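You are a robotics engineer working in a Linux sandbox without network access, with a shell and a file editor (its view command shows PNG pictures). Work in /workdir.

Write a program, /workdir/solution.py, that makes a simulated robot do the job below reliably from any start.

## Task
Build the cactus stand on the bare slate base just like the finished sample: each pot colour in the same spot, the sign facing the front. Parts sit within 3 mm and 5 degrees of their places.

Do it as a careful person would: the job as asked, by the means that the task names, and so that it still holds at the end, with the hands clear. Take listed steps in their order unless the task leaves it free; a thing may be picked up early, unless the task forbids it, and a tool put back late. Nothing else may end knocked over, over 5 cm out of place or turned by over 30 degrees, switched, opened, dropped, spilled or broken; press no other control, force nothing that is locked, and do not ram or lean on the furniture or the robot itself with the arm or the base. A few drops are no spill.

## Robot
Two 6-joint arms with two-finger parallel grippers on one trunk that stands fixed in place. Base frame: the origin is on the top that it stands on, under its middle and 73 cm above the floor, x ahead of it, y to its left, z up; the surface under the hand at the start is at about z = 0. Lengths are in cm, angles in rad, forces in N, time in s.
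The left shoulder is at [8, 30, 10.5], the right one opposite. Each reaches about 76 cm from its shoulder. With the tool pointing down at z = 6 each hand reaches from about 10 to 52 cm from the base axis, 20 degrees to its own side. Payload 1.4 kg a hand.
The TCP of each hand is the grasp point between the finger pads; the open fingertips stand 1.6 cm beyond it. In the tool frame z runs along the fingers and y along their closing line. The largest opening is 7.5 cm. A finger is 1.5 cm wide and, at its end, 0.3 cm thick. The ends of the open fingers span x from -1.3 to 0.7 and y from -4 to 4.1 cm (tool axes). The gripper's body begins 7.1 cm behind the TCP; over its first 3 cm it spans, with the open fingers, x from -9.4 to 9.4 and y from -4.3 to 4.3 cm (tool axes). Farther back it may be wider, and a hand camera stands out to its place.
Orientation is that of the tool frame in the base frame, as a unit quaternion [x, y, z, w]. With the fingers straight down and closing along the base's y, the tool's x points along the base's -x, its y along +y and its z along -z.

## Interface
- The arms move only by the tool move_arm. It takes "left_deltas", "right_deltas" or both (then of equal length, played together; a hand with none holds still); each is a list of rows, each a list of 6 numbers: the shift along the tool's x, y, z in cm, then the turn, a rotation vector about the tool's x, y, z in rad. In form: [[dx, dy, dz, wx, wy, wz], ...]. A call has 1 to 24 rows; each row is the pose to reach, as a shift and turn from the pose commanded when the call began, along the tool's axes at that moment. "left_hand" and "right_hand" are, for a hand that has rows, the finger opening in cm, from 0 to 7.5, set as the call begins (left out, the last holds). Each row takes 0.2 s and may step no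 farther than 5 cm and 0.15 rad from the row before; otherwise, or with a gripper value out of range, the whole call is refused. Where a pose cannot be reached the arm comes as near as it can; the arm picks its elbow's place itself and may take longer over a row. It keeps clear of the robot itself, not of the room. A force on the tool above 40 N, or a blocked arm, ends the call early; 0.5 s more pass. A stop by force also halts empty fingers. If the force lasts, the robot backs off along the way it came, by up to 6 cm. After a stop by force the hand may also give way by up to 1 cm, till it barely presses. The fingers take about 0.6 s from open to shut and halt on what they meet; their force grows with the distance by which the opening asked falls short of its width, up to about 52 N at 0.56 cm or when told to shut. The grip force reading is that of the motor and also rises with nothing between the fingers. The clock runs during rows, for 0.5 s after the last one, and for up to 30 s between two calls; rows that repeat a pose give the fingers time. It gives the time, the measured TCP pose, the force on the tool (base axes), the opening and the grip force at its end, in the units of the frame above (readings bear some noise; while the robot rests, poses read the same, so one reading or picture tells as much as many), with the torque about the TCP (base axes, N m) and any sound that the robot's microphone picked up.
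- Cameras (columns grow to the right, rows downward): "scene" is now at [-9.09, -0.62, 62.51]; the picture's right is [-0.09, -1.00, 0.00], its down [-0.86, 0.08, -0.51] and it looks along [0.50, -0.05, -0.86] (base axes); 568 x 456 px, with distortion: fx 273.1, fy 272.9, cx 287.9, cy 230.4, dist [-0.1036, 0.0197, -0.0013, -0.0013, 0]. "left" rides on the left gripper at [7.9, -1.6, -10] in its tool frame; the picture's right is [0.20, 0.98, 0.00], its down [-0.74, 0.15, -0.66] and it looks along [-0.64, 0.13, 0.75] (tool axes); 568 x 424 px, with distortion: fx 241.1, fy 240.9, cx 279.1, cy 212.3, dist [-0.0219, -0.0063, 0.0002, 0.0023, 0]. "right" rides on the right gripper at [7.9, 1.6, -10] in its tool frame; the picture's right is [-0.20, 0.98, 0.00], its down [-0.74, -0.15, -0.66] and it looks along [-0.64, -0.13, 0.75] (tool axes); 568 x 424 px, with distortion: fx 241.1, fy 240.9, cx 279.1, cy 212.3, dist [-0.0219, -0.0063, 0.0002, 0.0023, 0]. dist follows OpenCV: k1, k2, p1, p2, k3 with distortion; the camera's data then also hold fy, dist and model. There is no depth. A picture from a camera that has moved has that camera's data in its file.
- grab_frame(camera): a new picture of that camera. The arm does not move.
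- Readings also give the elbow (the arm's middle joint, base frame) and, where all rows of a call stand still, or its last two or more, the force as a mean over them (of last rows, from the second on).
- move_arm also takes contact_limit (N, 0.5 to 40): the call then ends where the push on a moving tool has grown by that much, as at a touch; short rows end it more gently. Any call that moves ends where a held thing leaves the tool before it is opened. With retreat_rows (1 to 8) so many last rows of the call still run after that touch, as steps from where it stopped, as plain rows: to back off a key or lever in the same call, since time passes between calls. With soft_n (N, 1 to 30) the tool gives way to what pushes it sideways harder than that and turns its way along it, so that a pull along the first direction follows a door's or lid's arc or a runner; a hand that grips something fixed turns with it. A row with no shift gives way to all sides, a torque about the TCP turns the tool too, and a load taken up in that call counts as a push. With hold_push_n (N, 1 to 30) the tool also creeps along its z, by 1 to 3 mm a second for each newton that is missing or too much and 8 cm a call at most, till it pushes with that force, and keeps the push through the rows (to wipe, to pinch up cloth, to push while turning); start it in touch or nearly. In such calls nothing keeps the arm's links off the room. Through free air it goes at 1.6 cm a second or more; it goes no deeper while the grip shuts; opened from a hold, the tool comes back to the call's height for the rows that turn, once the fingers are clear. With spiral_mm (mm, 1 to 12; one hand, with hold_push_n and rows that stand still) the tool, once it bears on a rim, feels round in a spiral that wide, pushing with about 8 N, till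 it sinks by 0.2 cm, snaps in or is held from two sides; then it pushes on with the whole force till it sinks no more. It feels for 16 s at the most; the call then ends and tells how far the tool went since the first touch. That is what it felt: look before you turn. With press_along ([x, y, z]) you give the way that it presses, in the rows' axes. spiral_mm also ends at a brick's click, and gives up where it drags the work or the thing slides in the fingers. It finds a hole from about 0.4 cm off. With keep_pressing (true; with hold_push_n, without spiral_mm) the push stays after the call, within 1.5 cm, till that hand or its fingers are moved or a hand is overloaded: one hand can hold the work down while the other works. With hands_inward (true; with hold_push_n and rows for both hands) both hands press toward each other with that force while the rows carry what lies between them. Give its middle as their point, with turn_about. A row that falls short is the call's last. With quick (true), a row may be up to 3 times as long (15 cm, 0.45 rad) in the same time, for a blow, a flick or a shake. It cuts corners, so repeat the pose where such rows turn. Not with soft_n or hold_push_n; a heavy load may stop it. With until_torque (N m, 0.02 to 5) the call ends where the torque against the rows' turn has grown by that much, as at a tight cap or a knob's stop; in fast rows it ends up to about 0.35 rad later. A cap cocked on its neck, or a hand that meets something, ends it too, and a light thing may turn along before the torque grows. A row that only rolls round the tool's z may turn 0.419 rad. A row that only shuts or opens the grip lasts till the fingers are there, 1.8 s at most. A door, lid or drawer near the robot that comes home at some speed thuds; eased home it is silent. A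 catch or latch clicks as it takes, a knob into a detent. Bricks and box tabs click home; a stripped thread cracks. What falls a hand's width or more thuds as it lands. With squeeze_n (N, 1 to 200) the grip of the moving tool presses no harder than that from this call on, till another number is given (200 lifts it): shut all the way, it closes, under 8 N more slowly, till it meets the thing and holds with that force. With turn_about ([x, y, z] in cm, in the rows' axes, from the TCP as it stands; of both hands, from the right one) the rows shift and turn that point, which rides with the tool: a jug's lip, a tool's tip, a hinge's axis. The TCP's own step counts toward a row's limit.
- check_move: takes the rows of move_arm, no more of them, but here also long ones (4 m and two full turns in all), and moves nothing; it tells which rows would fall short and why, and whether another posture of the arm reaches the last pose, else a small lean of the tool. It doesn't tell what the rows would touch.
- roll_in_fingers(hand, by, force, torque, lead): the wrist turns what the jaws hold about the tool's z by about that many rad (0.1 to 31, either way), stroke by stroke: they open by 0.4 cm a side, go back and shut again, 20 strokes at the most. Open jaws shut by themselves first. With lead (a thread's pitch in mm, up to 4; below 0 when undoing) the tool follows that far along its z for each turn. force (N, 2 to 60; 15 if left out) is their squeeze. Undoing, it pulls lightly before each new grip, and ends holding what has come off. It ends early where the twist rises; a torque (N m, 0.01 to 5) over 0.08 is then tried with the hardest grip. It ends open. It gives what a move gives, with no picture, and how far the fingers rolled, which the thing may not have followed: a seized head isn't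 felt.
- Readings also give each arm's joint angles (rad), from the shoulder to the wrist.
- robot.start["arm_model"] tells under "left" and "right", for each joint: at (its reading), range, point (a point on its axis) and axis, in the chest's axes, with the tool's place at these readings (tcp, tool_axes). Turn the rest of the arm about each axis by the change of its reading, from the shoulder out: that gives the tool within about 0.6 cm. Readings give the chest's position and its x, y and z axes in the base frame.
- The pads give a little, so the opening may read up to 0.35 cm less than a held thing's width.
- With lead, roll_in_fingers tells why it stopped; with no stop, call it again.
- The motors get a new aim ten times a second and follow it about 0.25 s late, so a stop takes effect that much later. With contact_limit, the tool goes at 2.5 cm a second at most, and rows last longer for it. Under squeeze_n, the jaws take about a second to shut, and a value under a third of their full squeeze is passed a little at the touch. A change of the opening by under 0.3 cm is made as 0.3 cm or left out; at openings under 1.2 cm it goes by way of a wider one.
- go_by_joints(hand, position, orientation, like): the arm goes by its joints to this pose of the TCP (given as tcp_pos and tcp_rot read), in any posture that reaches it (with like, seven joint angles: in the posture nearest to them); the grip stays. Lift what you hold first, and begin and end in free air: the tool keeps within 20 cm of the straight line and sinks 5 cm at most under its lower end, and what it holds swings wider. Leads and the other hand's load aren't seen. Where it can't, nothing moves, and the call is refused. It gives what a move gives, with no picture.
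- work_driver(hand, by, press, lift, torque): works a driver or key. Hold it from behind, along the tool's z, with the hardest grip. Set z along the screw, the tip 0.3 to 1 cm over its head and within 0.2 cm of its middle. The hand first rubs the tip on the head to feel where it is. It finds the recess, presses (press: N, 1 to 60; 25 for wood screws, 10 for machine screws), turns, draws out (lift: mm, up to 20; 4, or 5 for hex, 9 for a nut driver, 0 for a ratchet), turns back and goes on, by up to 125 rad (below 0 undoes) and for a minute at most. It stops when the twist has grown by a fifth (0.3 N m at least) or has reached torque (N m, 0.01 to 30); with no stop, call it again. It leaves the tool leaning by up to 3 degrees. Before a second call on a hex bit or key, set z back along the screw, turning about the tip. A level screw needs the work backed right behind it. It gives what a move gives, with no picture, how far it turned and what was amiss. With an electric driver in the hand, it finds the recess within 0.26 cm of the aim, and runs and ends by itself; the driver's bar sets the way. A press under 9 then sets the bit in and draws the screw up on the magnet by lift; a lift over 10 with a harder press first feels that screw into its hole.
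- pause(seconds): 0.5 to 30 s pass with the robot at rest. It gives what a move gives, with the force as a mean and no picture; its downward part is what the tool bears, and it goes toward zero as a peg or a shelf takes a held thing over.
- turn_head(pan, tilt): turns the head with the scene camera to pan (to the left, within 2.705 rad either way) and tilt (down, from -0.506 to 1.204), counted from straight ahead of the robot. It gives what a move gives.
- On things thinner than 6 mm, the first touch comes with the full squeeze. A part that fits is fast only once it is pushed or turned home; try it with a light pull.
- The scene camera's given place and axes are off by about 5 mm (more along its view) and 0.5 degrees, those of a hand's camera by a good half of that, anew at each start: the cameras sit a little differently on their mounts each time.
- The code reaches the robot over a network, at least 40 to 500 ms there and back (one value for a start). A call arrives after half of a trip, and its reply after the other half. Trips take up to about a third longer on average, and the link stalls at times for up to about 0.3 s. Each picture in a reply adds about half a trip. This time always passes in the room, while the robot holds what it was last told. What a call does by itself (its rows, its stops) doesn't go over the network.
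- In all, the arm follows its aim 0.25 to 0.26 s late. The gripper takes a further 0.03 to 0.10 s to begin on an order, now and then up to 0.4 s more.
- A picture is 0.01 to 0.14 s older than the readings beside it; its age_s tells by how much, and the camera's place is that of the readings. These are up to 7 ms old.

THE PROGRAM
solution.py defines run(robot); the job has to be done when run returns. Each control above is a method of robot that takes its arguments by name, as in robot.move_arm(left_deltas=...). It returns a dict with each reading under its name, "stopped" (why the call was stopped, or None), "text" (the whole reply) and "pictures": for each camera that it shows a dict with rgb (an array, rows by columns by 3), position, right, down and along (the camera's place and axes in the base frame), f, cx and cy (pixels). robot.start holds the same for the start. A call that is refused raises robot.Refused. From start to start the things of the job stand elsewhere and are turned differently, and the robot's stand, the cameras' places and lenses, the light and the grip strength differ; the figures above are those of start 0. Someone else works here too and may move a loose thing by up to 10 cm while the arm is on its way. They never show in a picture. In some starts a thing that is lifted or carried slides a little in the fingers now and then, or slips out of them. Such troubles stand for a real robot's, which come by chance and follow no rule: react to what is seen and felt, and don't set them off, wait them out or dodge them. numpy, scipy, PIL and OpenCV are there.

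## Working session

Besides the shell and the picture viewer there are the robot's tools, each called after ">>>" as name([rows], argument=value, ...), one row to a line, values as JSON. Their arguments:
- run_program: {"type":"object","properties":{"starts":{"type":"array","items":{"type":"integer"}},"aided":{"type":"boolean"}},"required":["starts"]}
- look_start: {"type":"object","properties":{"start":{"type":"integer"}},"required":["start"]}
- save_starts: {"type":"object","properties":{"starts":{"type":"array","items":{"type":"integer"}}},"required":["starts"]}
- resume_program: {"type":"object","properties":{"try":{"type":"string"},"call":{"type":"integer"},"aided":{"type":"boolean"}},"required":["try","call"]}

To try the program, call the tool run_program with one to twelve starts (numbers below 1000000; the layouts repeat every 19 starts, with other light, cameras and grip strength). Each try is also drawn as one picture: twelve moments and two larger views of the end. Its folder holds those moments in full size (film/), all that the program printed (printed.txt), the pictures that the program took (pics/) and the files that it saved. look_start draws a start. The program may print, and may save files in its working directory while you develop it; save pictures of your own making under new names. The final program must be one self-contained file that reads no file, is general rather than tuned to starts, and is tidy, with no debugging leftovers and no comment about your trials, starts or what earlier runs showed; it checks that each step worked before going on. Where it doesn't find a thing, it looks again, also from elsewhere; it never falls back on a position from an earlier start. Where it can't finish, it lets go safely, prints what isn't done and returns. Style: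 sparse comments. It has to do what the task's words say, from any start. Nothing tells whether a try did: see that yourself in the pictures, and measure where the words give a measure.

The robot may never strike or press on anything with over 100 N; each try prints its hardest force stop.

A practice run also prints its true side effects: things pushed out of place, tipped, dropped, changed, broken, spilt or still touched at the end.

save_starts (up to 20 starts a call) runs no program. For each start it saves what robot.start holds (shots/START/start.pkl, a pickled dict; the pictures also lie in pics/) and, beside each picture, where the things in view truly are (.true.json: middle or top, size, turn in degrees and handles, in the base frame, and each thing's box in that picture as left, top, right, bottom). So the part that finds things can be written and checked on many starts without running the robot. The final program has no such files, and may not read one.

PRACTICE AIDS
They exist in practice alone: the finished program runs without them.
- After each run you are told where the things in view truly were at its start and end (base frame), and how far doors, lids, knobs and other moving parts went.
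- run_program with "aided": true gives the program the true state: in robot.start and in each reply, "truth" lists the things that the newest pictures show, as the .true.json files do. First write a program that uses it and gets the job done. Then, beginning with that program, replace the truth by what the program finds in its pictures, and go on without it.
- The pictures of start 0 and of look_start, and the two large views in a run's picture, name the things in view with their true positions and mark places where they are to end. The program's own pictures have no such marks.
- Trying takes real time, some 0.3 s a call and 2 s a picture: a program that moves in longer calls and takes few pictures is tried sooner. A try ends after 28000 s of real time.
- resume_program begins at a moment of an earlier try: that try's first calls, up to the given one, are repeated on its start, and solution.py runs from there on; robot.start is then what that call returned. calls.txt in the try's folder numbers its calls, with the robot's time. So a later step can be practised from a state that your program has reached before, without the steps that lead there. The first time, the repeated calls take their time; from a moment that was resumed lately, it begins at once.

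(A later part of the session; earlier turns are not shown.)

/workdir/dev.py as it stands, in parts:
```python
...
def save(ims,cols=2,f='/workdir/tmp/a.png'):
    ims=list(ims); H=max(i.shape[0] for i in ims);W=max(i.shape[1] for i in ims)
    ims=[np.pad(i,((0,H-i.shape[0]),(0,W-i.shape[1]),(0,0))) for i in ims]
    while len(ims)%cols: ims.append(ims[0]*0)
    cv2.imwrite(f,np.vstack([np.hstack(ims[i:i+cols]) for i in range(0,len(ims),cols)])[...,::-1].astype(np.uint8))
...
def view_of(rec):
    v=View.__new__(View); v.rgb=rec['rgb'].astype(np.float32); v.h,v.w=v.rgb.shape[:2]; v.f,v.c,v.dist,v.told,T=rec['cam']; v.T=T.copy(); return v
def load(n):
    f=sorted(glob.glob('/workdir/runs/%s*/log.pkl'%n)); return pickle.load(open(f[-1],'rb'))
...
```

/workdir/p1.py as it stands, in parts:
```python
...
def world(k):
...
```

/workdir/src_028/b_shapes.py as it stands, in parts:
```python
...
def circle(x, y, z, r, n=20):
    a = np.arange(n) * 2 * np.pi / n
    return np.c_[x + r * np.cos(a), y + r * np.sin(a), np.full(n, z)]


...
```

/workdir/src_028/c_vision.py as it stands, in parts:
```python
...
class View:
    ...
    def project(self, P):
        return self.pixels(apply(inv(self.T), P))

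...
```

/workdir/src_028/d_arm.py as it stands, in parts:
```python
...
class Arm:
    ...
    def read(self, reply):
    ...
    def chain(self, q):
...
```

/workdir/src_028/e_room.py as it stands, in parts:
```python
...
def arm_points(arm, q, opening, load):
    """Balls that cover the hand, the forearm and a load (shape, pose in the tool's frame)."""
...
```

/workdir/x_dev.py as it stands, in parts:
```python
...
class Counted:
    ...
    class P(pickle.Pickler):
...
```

```bash
cd /workdir && cat src/k_job.py; cat x_dev.py e10.py mk.py ed.py dev.py
```

```text
# ---------------------------------------------------------------- taking and placing

class Kind:
    """How a kind of part is held and put in place."""

    def __init__(self, shape, across, width, opening, tip, leans, rims, entry, reach, take, put, squeeze):
        self.shape, self.across, self.width, self.opening, self.tip = shape, across, width, opening, np.array(tip)
        self.leans, self.rims, self.entry, self.reach = leans, rims, np.array(entry, float), np.array(reach)
        self.take, self.put, self.squeeze, self.lift = take, put, squeeze, rims[0] + 0.6
        self.room = 0.7 if shape is POT else 1.2

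    def grasps(self):
        """Poses of the tool in the part's frame, each with a cost and an opening, the best first."""
        spots = {BOARD: [(0.6 * abs(y), y * EY, self.opening) for y in (0, 1.8, -1.8)],
                 SIGN: [(0.6 * abs(y), y * EY, self.opening) for y in (0, 2, -2, 4, -4)],
                 POT: [(0, 0, self.opening), (2, (0.3, 0, 0.15), 3.0), (2, (-0.3, 0, 0.1), 3.0)]}
        found = []
        for rank, lean in enumerate(np.array(self.leans) * DEG):
            for yaw in (0,) if self.across == 1 else (np.pi / 2, -np.pi / 2):
                axes = tool_axes(yaw, lean)
                for cost, aside, opening in spots.get(self.shape, [(0, 0, self.opening)]):
                    tip = self.tip + aside + 0.55 * abs(np.sin(lean)) * EZ
                    found.append((cost + 0.3 * min(rank, 7), pose(tip - 1.6 * axes[:, 2], axes), opening))
        return sorted(found, key=lambda f: f[0])

    def fills(self, opening):
        return -0.25 < opening - self.width < 0.2

    def held(self, loose=1.0):
        """How well its pose in the fingers is known: tightly along their closing line."""
        axis = np.arange(3) == self.across
        shift, turn = (0.02, 0.2) if self.width < 1 else (0.05, 1.0)
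        return spread(np.where(axis, shift, 0.12 * loose), np.where(axis, 1.5 * loose, turn))

    def pinched(self, within):
        """The part's pose in the tool's frame once the fingers have centred and squared it."""
        closing = within[:3, self.across] * np.sign(within[1, self.across])
        tip = apply(within, self.tip)
        return pose(tip * [1, 0, 1], rot(np.cross(closing, EY))) @ pose(-tip) @ within


KINDS = {
    PANEL: Kind(PANEL, 1, 0.4, 2.4, (0.6, 0, 3.4), (20, 27, 13, 34, 41), [TONGUE], (0, 0, -TONGUE), (0, 3),
                (0.25, 0.1, 0.25, 1.2, 1.5, 1.2), (0.045, 0.04, 0.15, 1.2, 0.7, 0.4), 200),
    BOARD: Kind(BOARD, 0, 3.0, 4.6, (0, 0, 0.14), (14, 20, 7, 26, 0, 33, -8, 40, 47), [TAB], (0, 0, 0), (5, 0),
                (0.2, 0.3, 0.06, 1.5, 1.0, 2.0), (0.05, 0.04, 0.15, 0.7, 1.2, 0.35), 200),
    SIGN: Kind(SIGN, 0, 0.4, 2.0, (0, 0, 1.1), (20, 26, 14, 32, 38, 46), [FORK + NOTCH, FORK], (0, 0, 0), (5, 0),
               (0.1, 0.25, 0.15, 1.2, 1.2, 1.2), (0.05, 0.04, 0.15, 0.7, 1.2, 0.35), 200),
    POT: Kind(POT, 1, 2.0, 3.8, (0, 0, 0.95), (24, 19, 29, 14, 35, 8, 42, 0, 47, -15, -28), [POCKET], (0, 0, 0), (0, 0),
              (0.1, 0.12, 0.12, 1.5, 1.5, 6), (0.06, 0.06, 0.12, 1.5, 1.5, 6), 20),
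}


Plan = collections.namedtuple("Plan", "cost arm grasp opening start turn")


def backed(T, span, back=1.0):
    """The tool's pose drawn up and back by span."""
    return shifted(T, span * unit(EZ - back * (T[:3, 2] - T[2, 2] * EZ) / (1 - T[2, 2])))


class Job(Survey):
    def __init__(self, robot):
        super().__init__(robot)
        self.failed, self.attempt, self.workplace = [], None, None

    def seat(self, place):
        """Where the part for this place belongs, by the parts that bear it."""
        what, *at = place
        if what == "panel":
            return nudge(self.base.T, [SLOT_X, at[0] * SLOT_Y, BASE_TOP, 0, 0, 0])
        if what == "pot":
            board = self.built["board", at[0]].T
            side = at[1] * np.sign(board[:3, 1] @ self.base.T[:3, 1])
            return pose(apply(board, (0, side * POCKET_Y, BOARD_TOP - POCKET)), self.base.T[:3, :3])
        x, z, up = (STEP_X[at[0]], STEP_Z[at[0]], TAB) if what == "board" else \
            (POST_X, POST_Z - FORK - NOTCH, FORK + NOTCH)
        left, right = (apply(self.built["panel", side].T, (x, 0, z + up)) for side in (1, -1))
        upright = self.base.T[:3, 2]
        ahead = unit(np.cross(left - right, upright))
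        return pose((left + right) / 2 - up * upright, frame(ahead, np.cross(upright, ahead), upright))

    def stance(self, arm, goal, part, opening):
        """Cost of taking or leaving a part with the tool at goal; infinite if it can't be done."""
        kind, q, worst = KINDS[part.shape], None, 9
        cost = 2.5 * sum(a is arm and np.linalg.norm(gap(goal, T) * [1, 1, 1, 6, 6, 6]) < 1.5 for a, T in self.failed)
        for rise in (0, kind.lift):
            q, off = arm.solve(shifted(goal, rise * EZ), q)
            own = own_room(arm, q, opening)
            if off > 0.05 or own < 0.05:
                return np.inf
            spare = np.minimum(q - arm.limits[:, 0], arm.limits[:, 1] - q)
            cost += 1.5 * (np.maximum(0, 1 - spare / 0.15) ** 2).sum() + 2 * max(0, 1 - q[2] / 0.8)
            cost += max(0, 1 - own / 2.5) ** 2 + 4 * max(0, 1 - own) ** 2
            worst = min(worst, distance(arm_points(arm, q, opening, None), self.obstacles(part)))
        return np.inf if worst < 0.15 else cost + 4 * max(0, 1 - worst / kind.room) ** 2

    def stand_off(self, arm, goal, span, opening):
        """Joint angles that put the hand about span away from a pose, with room round it."""
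        found = []
        for rank, (part, back) in enumerate(itertools.product((1, 0.7, 0.45), (1, 0, -0.6))):
            q, off = arm.solve(backed(goal, part * span, back))
            if off < 0.25 * span:
                room = clearance(arm, q, self.obstacles(), opening)
                found.append((min(room, 0.1 * span) - 0.02 * rank, q))
        room, q = max(found, key=lambda f: f[0], default=(-1, None))
        if room < -0.1:
            raise Trouble(f"no room for the {arm.name} hand")
        return q

    def plan(self, part, start, seat, limit=np.inf):
        """The best way to bring a part from one pose to another; None if each costs more than limit."""
        def cheapest(T, turns, price, budget):
            found = (np.inf, 0)
            for turn in sorted(turns, key=abs):
                if price * abs(turn) < min(budget, found[0]):
                    cost = self.stance(arm, T @ flat_pose(0, 0, turn) @ grasp, part, opening)
                    found = min(found, (cost + price * abs(turn), turn))
            return found

        best, pot = None, part.shape is POT
        for (cost, grasp, opening), arm in itertools.product(KINDS[part.shape].grasps(), self.arms):
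            if pot:
                away = start[:3, 3] - arm.points[0]
                start = flat_pose(*start[:2, 3], np.arctan2(away[1], away[0]), start[2, 3])
            turns = np.arange(-120, 121, 15) * DEG if pot else [0, np.pi] if part.shape is BOARD else [0]
            put, turn = cheapest(seat, turns if pot and seat[2, 3] < 1 else turns[6:11] if pot else [0], 1.0, limit - cost)
            if cost + put >= limit:
                continue
            take, spin = cheapest(start, turns, 0.5 * pot, limit - cost - put)
            if cost + put + take < limit:
                limit = cost + put + take
                best = Plan(limit, arm, grasp, opening, start @ flat_pose(0, 0, spin), turn)
        return best

    def watch_part(self, arm, part, doubt):
        """Finds a loose part near where it should be; doubt is 1 for a first look."""
        view = arm.picture()
        before, others = part.T.copy(), [arm.fingers()] + [b for b in self.things.values() if b is not part]
        turn = 0.01 if part.shape is POT else 0.3 + 3 * doubt
        tilt = 0.1 if part.shape is POT else 0.5
        lean = 0.5 + 1.5 * doubt if part.shape is PANEL else tilt
        info = spread([0.1 + 0.6 * doubt, 0.1 + 0.6 * doubt, 0.1 + 0.15 * doubt], [lean, tilt, turn])
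        need = 0.4 if KINDS[part.shape].width < 1 else 0.55
        score = search(view, [part], others, info, False, need + 0.25, 6 if doubt > 0.5 else 1, 40 if doubt > 0.5 else 14)
        note("part " + part.name, arm, view, [part], score=score, d=gap(before, part.T) * [1, 1, 1, 57, 57, 57], n=part.shown)  #DEBUG
        part.info = None
        if score < need:
            part.T = before
        return score >= need

    def take(self, part, plan):
        kind, arm, grasp, part.T = KINDS[part.shape], plan.arm, plan.grasp, plan.start
        self.attempt = (arm, part.T @ grasp)
        for span, doubt in ((7.0, 1.0), (2.5, 0.15)):
            self.travel(arm, self.stand_off(arm, part.T @ grasp, span, plan.opening), 1.5 * doubt + 0.3, plan.opening)
            if not self.watch_part(arm, part, doubt):
                part.tint, part.missed = None, part.missed + 1
                self.empty.append((part.shape, part.T))
                raise Trouble(f"the {part.name} isn't where it was")
        tip = pose(apply(part.T, kind.tip), part.T[:3, :3])
        arm.glide(backed(part.T @ grasp, 0.4), 0.8)
        arm.settle(backed(part.T @ grasp, 0.3), tip, np.array(kind.take) * [1, 1, 3, 1, 1, 1], 4)
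        self.watch_part(arm, part, 0.05)
        if arm.settle(part.T @ grasp, tip, kind.take) > 3.5:
            raise Trouble(f"the fingers don't get round the {part.name}")
        within = inv(arm.tool) @ part.T
        arm.grip(0, squeeze_n=kind.squeeze)
        note("grip", arm, w=arm.width, e=gap(inv(grasp), within) * [1, 1, 1, 57, 57, 57], f=arm.force)  #DEBUG
        if not kind.fills(arm.width):
            arm.grip(plan.opening)
            arm.glide(backed(arm.tool, 2.5))
            raise Trouble(f"the {part.name} wasn't gripped")
        del self.things[part.name]
        arm.load = Body(part.shape, inv(arm.mount) @ kind.pinched(within), rides=True, name=part.name)
        arm.load.tint, arm.taken = part.tint, part.T
        arm.glide(shifted(arm.tool, kind.lift * EZ), 0.5)
        self.watch_load(arm, arm.picture())

    def watch_load(self, arm, view):
        load, kind = arm.load, KINDS[arm.load.shape]
        load.T = inv(arm.mount) @ kind.pinched(arm.mount @ load.T)
        before, others = load.T.copy(), [arm.fingers()] + list(self.things.values())
        edge_on = kind.width < 1
        score = search(view, [load], others, kind.held(0.1 if edge_on else 1), False, 0.75, 0)
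        if score < 0.75 and not edge_on:
            load.T = before.copy()
            score = search(view, [load], others, kind.held(5), False, 0.75, 5, 40)
        note("load", arm, view, [load], score=score, d=gap(before, load.T) * [1, 1, 1, 57, 57, 57], n=load.shown, w=arm.width)  #DEBUG
        load.info = None
        if score < 0.4:
            load.T = before
        return score >= 0.4

    def frame_parts(self):
        return [self.base] + [b for b in self.built.values() if b.shape is not POT]

    def find_stand(self, view, hiders, doubt):
        """Moves the view to where it must be to show the stand so."""
        told, parts = view.T.copy(), self.frame_parts()
        others = hiders + [b for b in self.things.values() if b not in parts]
        info = spread(0.12 + 0.4 * doubt, 0.3 + 0.7 * doubt)
        score = search(view, parts, others, info, True, 0.75, 5, 32 if doubt > 0.5 else 14)
        if score > 0.55:
            for b in parts[1:]:
                b.info = spread(0.02, [0.6 if b.shape is PANEL else 0.1, 0.1, 0.15]) if b.shape is not BOARD else \
                    spread([0.03, 0.05, 0.02], 0.2)
            fit(view, parts, others, info, (4, 3, 2), told)
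            for b in parts:
                b.info = None
        self.score = score  #DEBUG
        return score > 0.55

    def watch_stand(self, arm, doubt, view=None):
        """Finds the stand, and the part in the hand, in one picture."""
        view = view or arm.picture()
        if arm.load:
            self.watch_load(arm, view)
        told, before = arm.tool @ arm.mount, self.base.T
        view.T = told.copy()
        found = self.find_stand(view, [arm.fingers()] + [arm.load] * bool(arm.load), doubt)
        if found:
            shift = told @ inv(view.T)
            for b in [self.base, *self.built.values()]:
                b.T = shift @ b.T
        view.T = told
        note("stand", arm, view, self.frame_parts(), score=self.score, d=gap(before, self.base.T) * [1, 1, 1, 57, 57, 57], sd=np.sqrt(np.diag(view.cov))[:3],  #DEBUG
             lean=[gap(self.base.T, b.T)[3] / DEG for b in self.frame_parts() if b.shape is PANEL])  #DEBUG
        return found

    def held(self, arm):
        return Body(arm.load.shape, arm.tool @ arm.mount @ arm.load.T, name=arm.load.name)

    def watch_aside(self, arm):
        """The other hand's camera finds the part that this one sees only edge-on."""
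        helper, part = self.other(arm), self.held(arm)
        view, before = helper.picture(), part.T.copy()
        hiders = [helper.fingers(), arm.as_body()]
        if not self.find_stand(view, hiders + [part], 1.0):
            return False
        others = hiders + list(self.things.values())
        score = search(view, [part], others, KINDS[part.shape].held(3), False, 0.75, 4)
        note("aside", helper, view, [part] + self.frame_parts(), score=score, s2=self.score, d=gap(before, part.T) * [1, 1, 1, 57, 57, 57], sd=np.sqrt(np.diag(part.cov))[:3], n=part.shown)  #DEBUG
        if score > 0.55:
            arm.load.T = inv(arm.tool @ arm.mount) @ part.T
        return score > 0.55

    def lower(self, arm, T):
        """Sets the part in the hand down at a pose on the table."""
        def goal(rise):
            return shifted(T @ inv(arm.mount @ arm.load.T), rise * EZ)

        self.travel(arm, arm.solve(goal(2.0))[0], 1.0)
        self.watch_load(arm, arm.picture())
        arm.glide(goal(0.5), 0.6)
        arm.settle(goal(0.35), T, (0.4, 0.4, 0.2, 1.5, 1.5, 5), 3)
        arm.send([q + arm.bearing(T[:3, 3], 1.5) for q in arm.line(goal(0), pace=0.2) or [arm.q]])
        self.let_go(arm, T)

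    def let_go(self, arm, T):
        part = self.things[arm.load.name] = Body(arm.load.shape, T, name=arm.load.name)
        part.tint = arm.load.tint
        arm.send([arm.motor])
        arm.grip(KINDS[part.shape].width + 1.2)
        arm.load = None
        arm.glide(backed(arm.tool, 1.0), 0.5)
        self.travel(arm, self.stand_off(arm, arm.tool, 3.0, arm.width), 0.3)
        return part

    def relay(self, part, place):
        """Moves a part to a spot from which it can be brought to its place."""
        points = load_points(part.shape)
        spots = [flat_pose(x, y, yaw) for x in np.arange(18, 40, 3.0) for y in np.arange(-36, 18, 3.0)
                 for yaw in ((0,) if part.shape is POT else (0, 0.7, -0.7))]
        spots = [T for T in spots if self.workplace.find_simplex(apply(T, points)[:, :2]).min() >= 0 and
                 distance(np.c_[apply(T, points), np.zeros(len(points))], self.obstacles(part)) > 2.5]
        spots.sort(key=lambda T: apart(T, part.T) + apart(T, self.base.T) - T[0, 3])
        spots = (T for T in spots[:40:2] if self.plan(part, T, self.seat(place), 3))
        plans = [(self.plan(part, part.T, T), T) for T in itertools.islice(spots, 3)]
        plans = sorted((p for p in plans if p[0]), key=lambda p: p[0].cost)
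        if not plans:
            raise Trouble(f"no way to take the {part.name}")
        plan, T = plans[0]
        note(f"relay {part.name}", plan.arm, cost=plan.cost, opening=plan.opening, z=plan.grasp[:3, 2], to=T[:2, 3])  #DEBUG
        self.take(part, plan)
        self.lower(plan.arm, T @ flat_pose(0, 0, plan.turn))

    def candidates(self, place):
        """The parts that would do for a place, in the order to try them."""
        def effort(board):
            plan = self.plan(board, board.T, self.seat(("board", 2)))
            return plan.cost if plan else 99

        if place[0] == "pot":
            return [self.pot_for(place)]
        if place[0] == "board":
            boards = self.loose(BOARD)
            return sorted(boards, key=effort, reverse=True) if len(boards) > 1 else boards
        return sorted(self.loose(PANEL if place[0] == "panel" else SIGN), key=lambda b: -b.T[1, 3])

    def fetch(self, place):
        """Takes a part for the place; gives the arm, and the turn that the part is to have there."""
        for _ in range(3):
            parts = self.candidates(place)
            if not parts:
                raise Trouble(f"no {place[0]} can be found")
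            for part in parts:
                plan = self.plan(part, part.T, self.seat(place), 6 if part.shape in (POT, BOARD) else np.inf)
                if plan:
                    note(f"plan {place} {part.name}", plan.arm, cost=plan.cost, lean=np.arccos(-plan.grasp[2, 2]) / DEG, turn=plan.turn / DEG)  #DEBUG
                    self.take(part, plan)
                    return plan.arm, plan.turn
            self.relay(parts[0], place)
        raise Trouble(f"no way to bring a {place[0]}")

    def recover(self):
        """Frees the hands after a step that failed, and looks over the table again."""
        for arm in self.arms:
            if arm.load and not KINDS[arm.load.shape].fills(arm.width):
                arm.load = None
            if arm.load and arm.load.shape in (POT, BOARD):
                self.lower(arm, arm.taken)
        self.survey("base")

    def fill(self, place):
        arm = turn = None
        for attempt in range(8):
            try:
                if attempt:
                    self.recover()
                if not (arm and arm.load):
                    arm, turn = self.fetch(place)
                return Placing(self, arm, place, turn).run()
            except Trouble as trouble:
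                note(f"TROUBLE {trouble}")  #DEBUG
                snapshot(self, "trouble")  #DEBUG
                print(f"{place[0]}: {trouble}")
                self.failed += [self.attempt] * bool(self.attempt)
                self.attempt = None
        raise Trouble(f"the {place[0]} couldn't be put in its place")

    def prepare(self):
        self.clear_view()
        self.survey("base", "rack", "holder", "sample")
        for arm in self.arms * 3:
            if arm not in self.calibrated:
                if self.calibrate(arm) and self.base_stayed():
                    self.calibrated.append(arm)
                else:
                    del self.things["base"]
                    self.survey("base")
        if len(self.calibrated) < 2:
            raise Trouble("the hands' cameras don't find the base")
        self.read_sample()
        self.inspect_pots()
        corners = np.vstack([apply(b.T, b.shape.corners)[:, :2] for b in self.things.values()])
        self.workplace = Delaunay(corners)

    def build(self):
        for place in PLACES:
            if place not in self.built:
                snapshot(self, "_".join(map(str, place)))  #DEBUG
                self.fill(place)


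WALL = {}; T0 = time.time()
class Counted:
    def __init__(self, robot, n=0): self._r, self.n = robot, n
    def __getattr__(self, k):
        v = getattr(self._r, k)
        if k in ('start', 'Refused') or not callable(v): return v
        def call(**kw):
            self.n += 1
            t = time.time(); out = v(**kw); w = WALL.setdefault(k, [0, 0]); w[0] += 1; w[1] += time.time() - t
            self.last = out
            return out
        return call

NAMED = ('BASE', 'PANEL', 'BOARD', 'SIGN', 'POT', 'SAMPLE', 'RACK', 'HOLDER', 'POSTER')
def snapshot(job, tag, **extra):
    class P(pickle.Pickler):
        def persistent_id(self, o):
            if o is job.robot: return 'robot'
            for k in NAMED:
                if k in globals() and o is globals()[k]: return k
            if isinstance(o, type) and globals().get(o.__name__) is o: return o.__name__
    with open('snap_%03d_%s.pkl' % (job.robot.n, tag), 'wb') as f: P(f).dump((job.robot.n, job, extra))
    note('snapshot %d %s' % (job.robot.n, tag))

def restore(robot):
    import base64, io, zlib
    R = Counted(robot)
    class U(pickle.Unpickler):
        def persistent_load(self, k): return R if k == 'robot' else globals()[k]
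    R.n, job, extra = U(io.BytesIO(zlib.decompress(base64.b64decode(STATE)))).load()
    return job, extra

def timing(): print('wall %d cpu %d' % (time.time() - T0, time.process_time()), {k: (n, round(t)) for k, (n, t) in WALL.items()})


def run(robot):
    B, ex = restore(robot) if STATE else (Job(Counted(robot)), {})
    try:
        if not STATE: B.prepare()
        if 'P' in ex: ex['P'].run()
        B.build()
        for A in B.arms: B.park(A)
    except Trouble as e:
        print('TROUBLE', e)
    finally:
        dump(); timing()
import sys,glob,base64,zlib
parts=[open(f).read() for f in sorted(glob.glob('/workdir/src/[a-z]_*.py'))]
state=None
for a in sys.argv[1:]:
    if a.endswith('.pkl'): state=base64.b64encode(zlib.compress(open(a,'rb').read())).decode()
    else: parts.append(open(a).read())
if len(sys.argv)>1: parts.append('\nSTATE = %r\n'%state)
open('/workdir/solution.py','w').write(''.join(parts))
import py_compile; py_compile.compile('/workdir/solution.py',doraise=True)
def sub(f,a,b):
    f='/workdir/src/'+f+'.py'; s=open(f).read(); assert s.count(a)==1,(f,s.count(a),a); open(f,'w').write(s.replace(a,b))
def cut(f,a,z,b):
    "replace from the start of a up to (not including) z"
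    f='/workdir/src/'+f+'.py'; s=open(f).read(); assert s.count(a)==1,(f,s.count(a),a); i=s.index(a); j=s.index(z,i+1) if z else len(s); open(f,'w').write(s[:i]+b+s[j:])
import pickle,glob,sys,os,time
for f in sorted(glob.glob('/workdir/src/[a-z]_*.py')): exec(compile(open(f).read(),f,'exec'))
np.set_printoptions(precision=3,suppress=True,linewidth=200)
def draw(view,bodies,others=(),sc=3,box=None,rot180=True,dots=True,gamma=0.8):
    im=cv2.resize((255*(view.rgb/255)**gamma).astype(np.uint8),None,fx=sc,fy=sc,interpolation=cv2.INTER_CUBIC)
    allb=list(bodies)+list(others); pts=[]
    for b in bodies:
        e=outline(view,b,allb)
        if not len(e['P']): continue
        d,st=edge_offsets(*edge_strength(view,b,e,2),1.5); pts.append(e['uv'])
        for uv,dd,s in zip(e['uv'],d,st):
            c=(0,255,0) if (abs(dd)<0.9 and s>2.5) else (255,0,0)
            if dots: cv2.circle(im,tuple(np.round(((uv+.5)*sc-.5)*8).astype(int)),8,c,-1,cv2.LINE_AA,3)
    if box=='auto' and pts:
        p=np.vstack(pts); lo=np.maximum(p.min(0)-12,0); hi=p.max(0)+12; im=im[int(lo[1]*sc):int(hi[1]*sc),int(lo[0]*sc):int(hi[0]*sc)]
    if rot180: im=im[::-1,::-1]
    if box is not None and box!='auto': im=im[int(box[1]*sc):int(box[3]*sc),int(box[0]*sc):int(box[2]*sc)]
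    return np.ascontiguousarray(im)
def save(ims,cols=2,f='/workdir/tmp/a.png'):
    ims=list(ims); H=max(i.shape[0] for i in ims);W=max(i.shape[1] for i in ims)
    ims=[np.pad(i,((0,H-i.shape[0]),(0,W-i.shape[1]),(0,0))) for i in ims]
    while len(ims)%cols: ims.append(ims[0]*0)
    cv2.imwrite(f,np.vstack([np.hstack(ims[i:i+cols]) for i in range(0,len(ims),cols)])[...,::-1].astype(np.uint8))
def rectify(v,T,w,h,s,ex=(0,-1,0),ey=(-1,0,0)):
    u,vv=np.meshgrid((np.arange(int(w*s))+.5)/s-w/2,(np.arange(int(h*s))+.5)/s-h/2)
    P=apply(T,u[...,None]*np.array(ex)+vv[...,None]*np.array(ey)); m=v.project(P).astype(np.float32)
    return np.clip(cv2.remap(v.rgb,m,None,cv2.INTER_CUBIC),0,255).astype(np.uint8)
from scipy.optimize import least_squares
def refit(build,par,obs,names=None,iters=3,reach=3,fixed=(),prior=None,verbose=True):
    """build(par,item)->shape ; obs: list of dict(view,body,others,key(pose group),dof mask,item)"""
    keys=[k for k in par if k not in fixed]
    groups=list(dict.fromkeys(o['key'] for o in obs)); mask={o['key']:np.array(o.get('dof',[1]*6),bool) for o in obs}
    for it in range(iters):
        data=[]
        for o in obs:
            b=o['body']; b.shape=build(par,o.get('item')); v=o['view']
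            e=outline(v,b,[b]+list(o.get('others',())))
            if not len(e['P']): continue
            d,st=edge_offsets(*edge_strength(v,b,e,reach),0.6*reach+.3); ok=st>3
            w=(st**2/(st**2+64)*np.minimum(e['size']/3,1.5)*np.where(e['kind']==CREASE,.5,1))**.5
            data.append((o,e['ids'][ok],(e['uv']+d[:,None]*e['n'])[ok],e['n'][ok],w[ok],b.in_camera(v)))
        def res(x):
            p=dict(par); p.update(zip(keys,x)); cache={}; out=[]
            for o,ids,tg,n,w,C in data:
                k=o.get('item')
                if k not in cache:
                    sh=build(p,k,False); cache[k]=np.array([l[0] for l in sh.lines]),np.array([l[1] for l in sh.lines])
                A,B=cache[k]; i=ids[:,0].astype(int); P=A[i]+ids[:,1:]*(B[i]-A[i])
                g=len(keys)+6*groups.index(o['key'])
                out.append(((o['view'].pixels(apply(nudge(C,x[g:g+6]*mask[o['key']]),P))-tg)*n).sum(1)*w)
            out.append((x[:len(keys)]-[par[k] for k in keys])*3); out.append(x[len(keys):]*0.1)
            return np.concatenate(out)
        x0=np.r_[[par[k] for k in keys],np.zeros(6*len(groups))]
        r=least_squares(res,x0,loss='cauchy',f_scale=0.5,max_nfev=12)
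        par.update(zip(keys,r.x)); done=set()
        for o in obs:
            g=len(keys)+6*groups.index(o['key'])
            if id(o['body']) not in done: o['body'].T=nudge(o['body'].T,r.x[g:g+6]*mask[o['key']]); done.add(id(o['body']))
            o['body'].shape=build(par,o.get('item'))
    sd=np.sqrt(np.diag(np.linalg.inv(r.jac.T@r.jac)))*0.5
    if verbose: print('n',len(r.fun),'mad',np.median(np.abs(r.fun)).round(3),' '.join(f'{k}={par[k]:.3f}({s:.3f})' for k,s in zip(keys,sd)))
    return par
def tcp_of(r,h): return pose(r[h+'_tcp_pos'],Rotation.from_quat(r[h+'_tcp_rot']).as_matrix())
def mount(h):
    s=1 if h=='right' else -1
    return pose([7.9,1.64*s,-10.05],Rotation.from_matrix(np.array([[-.203*s,.979,0],[-.7395,-.153*s,-.656],[-.642,-.133*s,.755]]).T).as_matrix())
def view_of(rec):
    v=View.__new__(View); v.rgb=rec['rgb'].astype(np.float32); v.h,v.w=v.rgb.shape[:2]; v.f,v.c,v.dist,v.told,T=rec['cam']; v.T=T.copy(); return v
def load(n):
    f=sorted(glob.glob('/workdir/runs/%s*/log.pkl'%n)); return pickle.load(open(f[-1],'rb'))
def up(rec,s=1):
    im=rec['rgb'][::-1,::-1] if rec['arm'] else rec['rgb']
    return cv2.resize(np.ascontiguousarray(im),None,fx=s,fy=s,interpolation=cv2.INTER_AREA if s<1 else cv2.INTER_CUBIC)
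def shape_of(n):
    for k,s in (('base',BASE),('panel',PANEL),('board',BOARD),('sign',SIGN)):
        if n.startswith(k): return s
    return POT
def scene_of(rec):
    v=view_of(rec); G=Body(gripper_shape(1 if rec['arm']=='right' else -1,round(rec['width'],2)),inv(rec['mount']),rides=True)
    bs=[Body(shape_of(n),T.copy(),rides=r,name=n) for n,T,r,_,_ in rec['bodies']]
    if rec.get('load') and not any(b.rides for b in bs): bs.append(Body(shape_of(rec['load'][0]),rec['load'][1].copy(),rides=True,name=rec['load'][0]))
    return v,bs,G
def show(L,idx,sc=2,cols=2,box='auto',dots=True):
    ims=[]
    for i in idx:
        v,bs,G=scene_of(L[i]); im=draw(v,bs,[G],sc=sc,box=box,dots=dots); cv2.putText(im,str(i),(5,20),0,.7,(255,255,0),2); ims.append(im)
    save(ims,cols)
def show(L,idx,sc=2,cols=2,box='auto',dots=True):
    ims=[]
    for i in idx:
        v,bs,G=scene_of(L[i]); im=draw(v,bs,[G],sc=sc,box=box,dots=dots); cv2.putText(im,str(i),(5,20),0,.7,(255,255,0),2); ims.append(im)
    H=max(i.shape[0] for i in ims); rows=[np.hstack([np.pad(m,((0,H-m.shape[0]),(0,4),(0,0))) for m in ims[k:k+cols]]) for k in range(0,len(ims),cols)]
    W=max(r.shape[1] for r in rows); im=np.vstack([np.pad(r,((0,0),(0,W-r.shape[1]),(0,0))) for r in rows]); s=min(1,1700/W,1400/im.shape[0])
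    cv2.imwrite('/workdir/tmp/a.png',cv2.resize(im,None,fx=s,fy=s,interpolation=cv2.INTER_AREA)[...,::-1])
def unsnap(f):
    class U(pickle.Unpickler):
        def persistent_load(self,k): return None if k=='robot' else globals()[k]
    return U(open(sorted(glob.glob('/workdir/runs/'+f))[-1],'rb')).load()[1:]
```

```bash
cd /workdir && ls runs/028_start103 | head -40; grep -n "" runs/028_start99/log.txt | sed -n '/pot_2_-1/,/pot_1_1/p' | cut -c1-170 | head -60; cat p1.py
```

```text
calls.txt
film
film.png
log.pkl
log.txt
pics
printed.txt
snap_081_panel_1.pkl
snap_105_hover.pkl
snap_130_panel_-1.pkl
snap_154_hover.pkl
snap_191_board_0.pkl
snap_211_hover.pkl
snap_231_board_1.pkl
snap_252_hover.pkl
snap_267_board_2.pkl
snap_286_hover.pkl
snap_315_pot_2_1.pkl
snap_364_hover.pkl
snap_384_pot_2_-1.pkl
snap_402_hover.pkl
snap_418_pot_1_1.pkl
snap_438_hover.pkl
snap_456_pot_1_-1.pkl
snap_478_hover.pkl
snap_588_pot_0_1.pkl
snap_605_hover.pkl
snap_625_pot_0_-1.pkl
snap_645_hover.pkl
snap_663_sign.pkl
snap_686_hover.pkl
solution.py
steps.pkl
253:247 snapshot 422 pot_2_-1 
254:248 plan ('pot', 2, -1) pot 7 r cost=0.51 lean=24. turn=0.
255:249 part pot 7 r score=0.87 d=[0.15,-0.14,0.25,0.,0.,0.] n=115.
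256:250 part pot 7 r score=0.84 d=[-0.17,-0.03,-0.01,0.,0.,-0.] n=114.
257:251 settle r k=1. e=[0.07,0.03,-0.07,0.1,0.12,0.15]
258:252 part pot 7 r score=0.86 d=[-0.01,-0.01,0.02,0.01,0.,0.] n=113.
259:253 settle r k=2. e=[0.05,0.02,-0.04,0.06,-0.06,0.23]
260:254 grip r w=1.92 e=[0.05,0.02,-0.04,0.06,-0.06,0.23] f=[0.2,0.8,0.1]
261:255 load r score=0.79 d=[0.07,0.02,0.06,0.13,0.05,0.] n=66. w=1.92
262:256 load r score=0.82 d=[0.4,-0.,-0.3,0.06,-1.34,0.] n=71. w=1.92
263:257 stand r score=0.85 d=[-0.16,0.16,-0.04,0.43,-0.35,0.25] sd=[0.07,0.03,0.03] lean=[-0.53,0.02]
264:258 snapshot 443 hover 
265:259 load r score=0.75 d=[-0.01,-0.02,0.,0.17,-0.08,-0.] n=68. w=1.92
266:260 stand r score=0.86 d=[0.03,0.24,0.06,0.35,-0.07,0.06] sd=[0.05,0.03,0.02] lean=[-0.38,0.01]
267:261 settle r k=0. e=[0.09,0.31,-0.09,-0.02,0.08,0.18]
268:262 settle r k=2. e=[-0.03,-0.03,0.02,-0.91,0.22,1.68]
269:263 load r score=0.76 d=[-0.01,-0.02,0.01,0.13,-0.08,0.] n=68. w=1.92
270:264 stand r score=0.85 d=[-0.01,-0.02,-0.1,-0.11,0.09,-0.07] sd=[0.05,0.03,0.02] lean=[-0.42,0.05]
271:265 settle r k=0. e=[-0.02,-0.04,-0.09,-0.99,0.38,1.61]
272:266 aligned r e=[0.02,0.05,0.83,1.36,-0.6,-1.6] f=[3.1,3.2,0.6]
273:267 tap r e=[0.01,0.02,0.36,0.63,-0.2,-1.61] f=[-0.4,-2.,3.2]
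274:268 tap r e=[-0.05,0.05,0.23,0.57,0.06,-1.58] f=[-1.7,-3.2,3.1]
275:269 tap r e=[-0.13,0.04,0.17,0.48,0.3,-1.55] f=[-3.4,-4.3,6.1]
276:270 load r score=0.76 d=[-0.01,-0.02,0.01,0.14,-0.07,-0.] n=68. w=1.92
277:271 stand r score=0.86 d=[-0.09,-0.04,0.06,-0.02,0.14,-0.08] sd=[0.05,0.03,0.02] lean=[-0.36,0.07]
278:272 settle r k=0. e=[-0.05,0.02,-0.03,-0.04,0.26,0.11]
279:273 aligned r e=[0.05,-0.01,0.77,0.41,-0.47,-0.11] f=[3.5,4.7,2.8]
280:274 tap r e=[0.09,0.05,0.27,-0.12,-0.18,-0.05] f=[-1.1,-3.3,3.5]
281:275 tap r e=[0.06,0.05,0.17,-0.25,-0.,-0.] f=[-1.9,-4.3,3.7]
282:276 load r score=0.75 d=[-0.06,-0.01,-0.11,0.24,3.92,0.] n=44. w=1.92
283:277 stand r score=0.85 d=[-0.01,0.04,-0.11,-0.01,0.04,0.04] sd=[0.05,0.03,0.02] lean=[-0.48,-0.04]
284:278 press r e=[-0.,-0.01,0.17,-0.12,3.87,-0.05] f=[0.4,0.9,8.4]
285:279 stand r score=0.88 d=[0.27,0.21,0.2,0.43,-0.32,0.03] sd=[0.07,0.04,0.03] lean=[-0.45,0.03]
286:280 placed pot 7 r score=0.36 d=[0.05,0.01,0.05,-0.02,0.43,0.] n=83.
287:281 snapshot 468 pot_1_1 
exec(open('/workdir/dev.py').read())
import json
class R:
    def __init__(s,k):
        s.start=pickle.load(open(f'/workdir/shots/{k}/start.pkl','rb')); s.truth=json.load(open(f'/workdir/shots/{k}/pics/000_scene.true.json'))['things']
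def world(k):
    B=Job(R(k)); ps=[]
    for t in B.robot.truth:
        if 'yaw' not in t: continue
        x,y,z=t['centre']; n=t['name']; T=flat_pose(x,y,(t['yaw']+90)*DEG)
        if 'bare slate' in n: B.add('base',BASE,T)
        elif 'side panel' in n: ps.append(T); B.add('panel',PANEL,shifted(T,1.35*EZ))
        elif 'shelf board' in n: B.add('board',BOARD,T)
        elif 'shop sign' in n: B.add('sign',SIGN,shifted(T,.3*EZ)); B.add('holder',HOLDER,T)
        elif 'potted' in n: B.add('pot',POT,T).tint=n
        elif 'sample' in n.lower() and t['size'][2]>10: B.add('sample',SAMPLE,T)
    T=pose((ps[0][:3,3]+ps[1][:3,3])/2); B.add('rack',RACK,T); B.furniture.append(Body(POSTER, nudge(T, [7.7, 13.8, 0, 0, 0.48, 0])))
    for A in B.arms: A.motor=B.rest(A); A.width=7.5
    return B
def test(B,p,P,seat):
    s=' %s %.1f/%d/%.1f'%(P.arm.name[0],P.cost,round(np.arctan2(P.grasp[:2,2]@-P.grasp[:2,0]/np.linalg.norm(P.grasp[:2,0]),-P.grasp[2,2])/DEG),P.opening); arm,g,at=P.arm,P.grasp,P.start
    try:
        op=P.opening; p.T=at; q1=B.stand_off(arm,at@g,7,op); q2=B.stand_off(arm,at@g,2.5,op); bodies=B.obstacles()+[B.other(arm).as_body()]
        if route(arm,B.rest(arm),q1,bodies,7.5,None,1.8) is None: s+=' R1'
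        if route(arm,q1,q2,bodies,op,None,.5) is None: s+=' R2'
        bodies.remove(p); K=KINDS[p.shape]
        q3=arm.solve(shifted(at@g,K.lift*EZ))[0]; q4=arm.solve(seat@flat_pose(0,0,P.turn,K.rims[0]+1.5)@g)[0]
        if route(arm,q3,q4,bodies,K.width,(p.shape,inv(g)),1.5) is None: s+=' R3'
    except Trouble: s+=' NOROOM'
    return s
if __name__=='__main__':
  for k in map(int,sys.argv[1:]):
    B=world(k); t=time.time(); out=[]
    B.workplace=Delaunay(np.vstack([apply(b.T,b.shape.corners)[:,:2] for b in B.things.values()]))
    for place in PLACES:
        parts={'panel':lambda:[max(B.loose(PANEL),key=lambda b:b.T[1,3])],'board':lambda:B.candidates(place),'pot':lambda:B.loose(POT)[:1],'sign':lambda:B.loose(SIGN)}[place[0]]()
        if not parts: continue
        ok=[(B.plan(p,p.T,B.seat(place),6 if p.shape in (POT,BOARD) else 99),p) for p in parts]; ok=[o for o in ok if o[0]]
        if ok:
            P,p=ok[0]; s=place[0][:2]+str(p.T[:2,3].round())+test(B,p,P,B.seat(place))
            if P.cost>3 or 'R' in s: out.append(s)
        else:
            p=parts[0]; out.append(place[0][:2]+' relay '+str(p.T[:2,3].round()))
            B.take=lambda part,P: setattr(B,'P',P)
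            B.lower=lambda arm,T: out.append(test(B,p,B.P,T@flat_pose(0,0,-B.P.turn))+str(T[:2,3]))
            try: B.relay(p,place)
            except Trouble as e: out.append(str(e))
        p.T=B.seat(place); B.built[place]=p
    print(k,round(time.time()-t),'|'.join(out),flush=True)
```

View /workdir/runs/028_start97/film.png

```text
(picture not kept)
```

```bash
cd /workdir && cat > t8.py <<'E'
exec(open('/workdir/p1.py').read().split("if __name__")[0])
B=world(2)
for q in ([-0.85,-0.35,1.75,1.45,1.57,0],[-1.1,0.05,1.45,1.3,1.57,0],[-1.0,0.05,1.5,1.45,1.57,0],[-1.0,0.05,1.35,1.45,1.57,0]):
    q=np.array(q,float); A=B.left; T,_,J=A.chain(q); P=arm_points(A,q,7.5,None); print(q,T[:3,3],J[2],'low',(P[:,2]-P[:,3]).min(),'ymax',P[:,1].max(),'xmax',P[:,0].max())
import collections
S=collections.defaultdict(list)
for k in range(19):
    for f in glob.glob(f'shots/{k}/pics/*.true.json'):
        for t in json.load(open(f))['things']:
            c=t.get('centre') or t.get('top')
            if c and (c[1]>25 or c[1]<-45): S[t['name']].append(list(c)+[t.get('size',[0,0,0])[2]])
for n,v in S.items(): v=np.array(v); print(n,len(v),v.min(0),v.max(0))
E
python t8.py; ls runs/028_start97/film | head -20
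```

```text
[-0.85 -0.35  1.75  1.45  1.57  0.  ] [18.39  44.086 21.108] [ 1.351 24.7   35.312] low 19.487343509009364 ymax 52.351429435936936 xmax 26.71486875406555
[-1.1   0.05  1.45  1.3   1.57  0.  ] [20.178 57.83  20.481] [ 7.512 32.959 36.879] low 18.754198681058366 ymax 65.26578806535754 xmax 28.05822642465856
[-1.    0.05  1.5   1.45  1.57  0.  ] [20.447 52.478 18.977] [ 7.8   32.793 36.879] low 17.338760588267135 ymax 61.61880495978225 xmax 29.40072527029037
[-1.    0.05  1.35  1.45  1.57  0.  ] [21.751 54.508 22.675] [ 7.8   32.793 36.879] low 20.96919820322759 ymax 62.56670845626463 xmax 30.008628729651825
white eaves frame 48 [42.3 25.5  0.4  0.8] [42.3 30.5  0.4  0.8]
gold finial 57 [41.6 25.5  1.3  2.5] [41.6 40.5  1.3  2.5]
glazed roof 18 [27.3 26.   3.2  6.4] [27.3 31.   3.2  6.4]
seedling trough 9 [41.3 32.3  1.1  2.1] [41.3 37.3  1.1  2.1]
little potting table 9 [47.3 32.3  2.5  5. ] [47.3 37.3  2.5  5. ]
00_0s.png
01_29s.png
02_66s.png
03_100s.png
04_142s.png
05_200s.png
06_276s.png
07_378s.png
08_521s.png
09_611s.png
10_716s.png
11_801s.png
```

```bash
cd /workdir && cat > t9.py <<'E'
exec(open('/workdir/dev.py').read())
ims=[]
for n in ('028_start97','028_start106'):
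    L=load(n); r=[x for x in L if x['tag']=='survey'][0]; v=view_of(r)
    im=cv2.resize((255*(v.rgb/255)**.7).astype(np.uint8),None,fx=3,fy=3,interpolation=cv2.INTER_CUBIC)
    for x in (10,20,30,40):
        for y in (40,50,60,70):
            p=v.project(np.array([x,y,0.]))*3; cv2.circle(im,tuple(p.astype(int)),3,(255,0,0),-1); cv2.putText(im,f'{x},{y}',tuple(p.astype(int)),0,.4,(255,255,0),1)
    ims.append(im[150:1100,:700])
save(ims)
E
python t9.py
```

```text
(no output)
```

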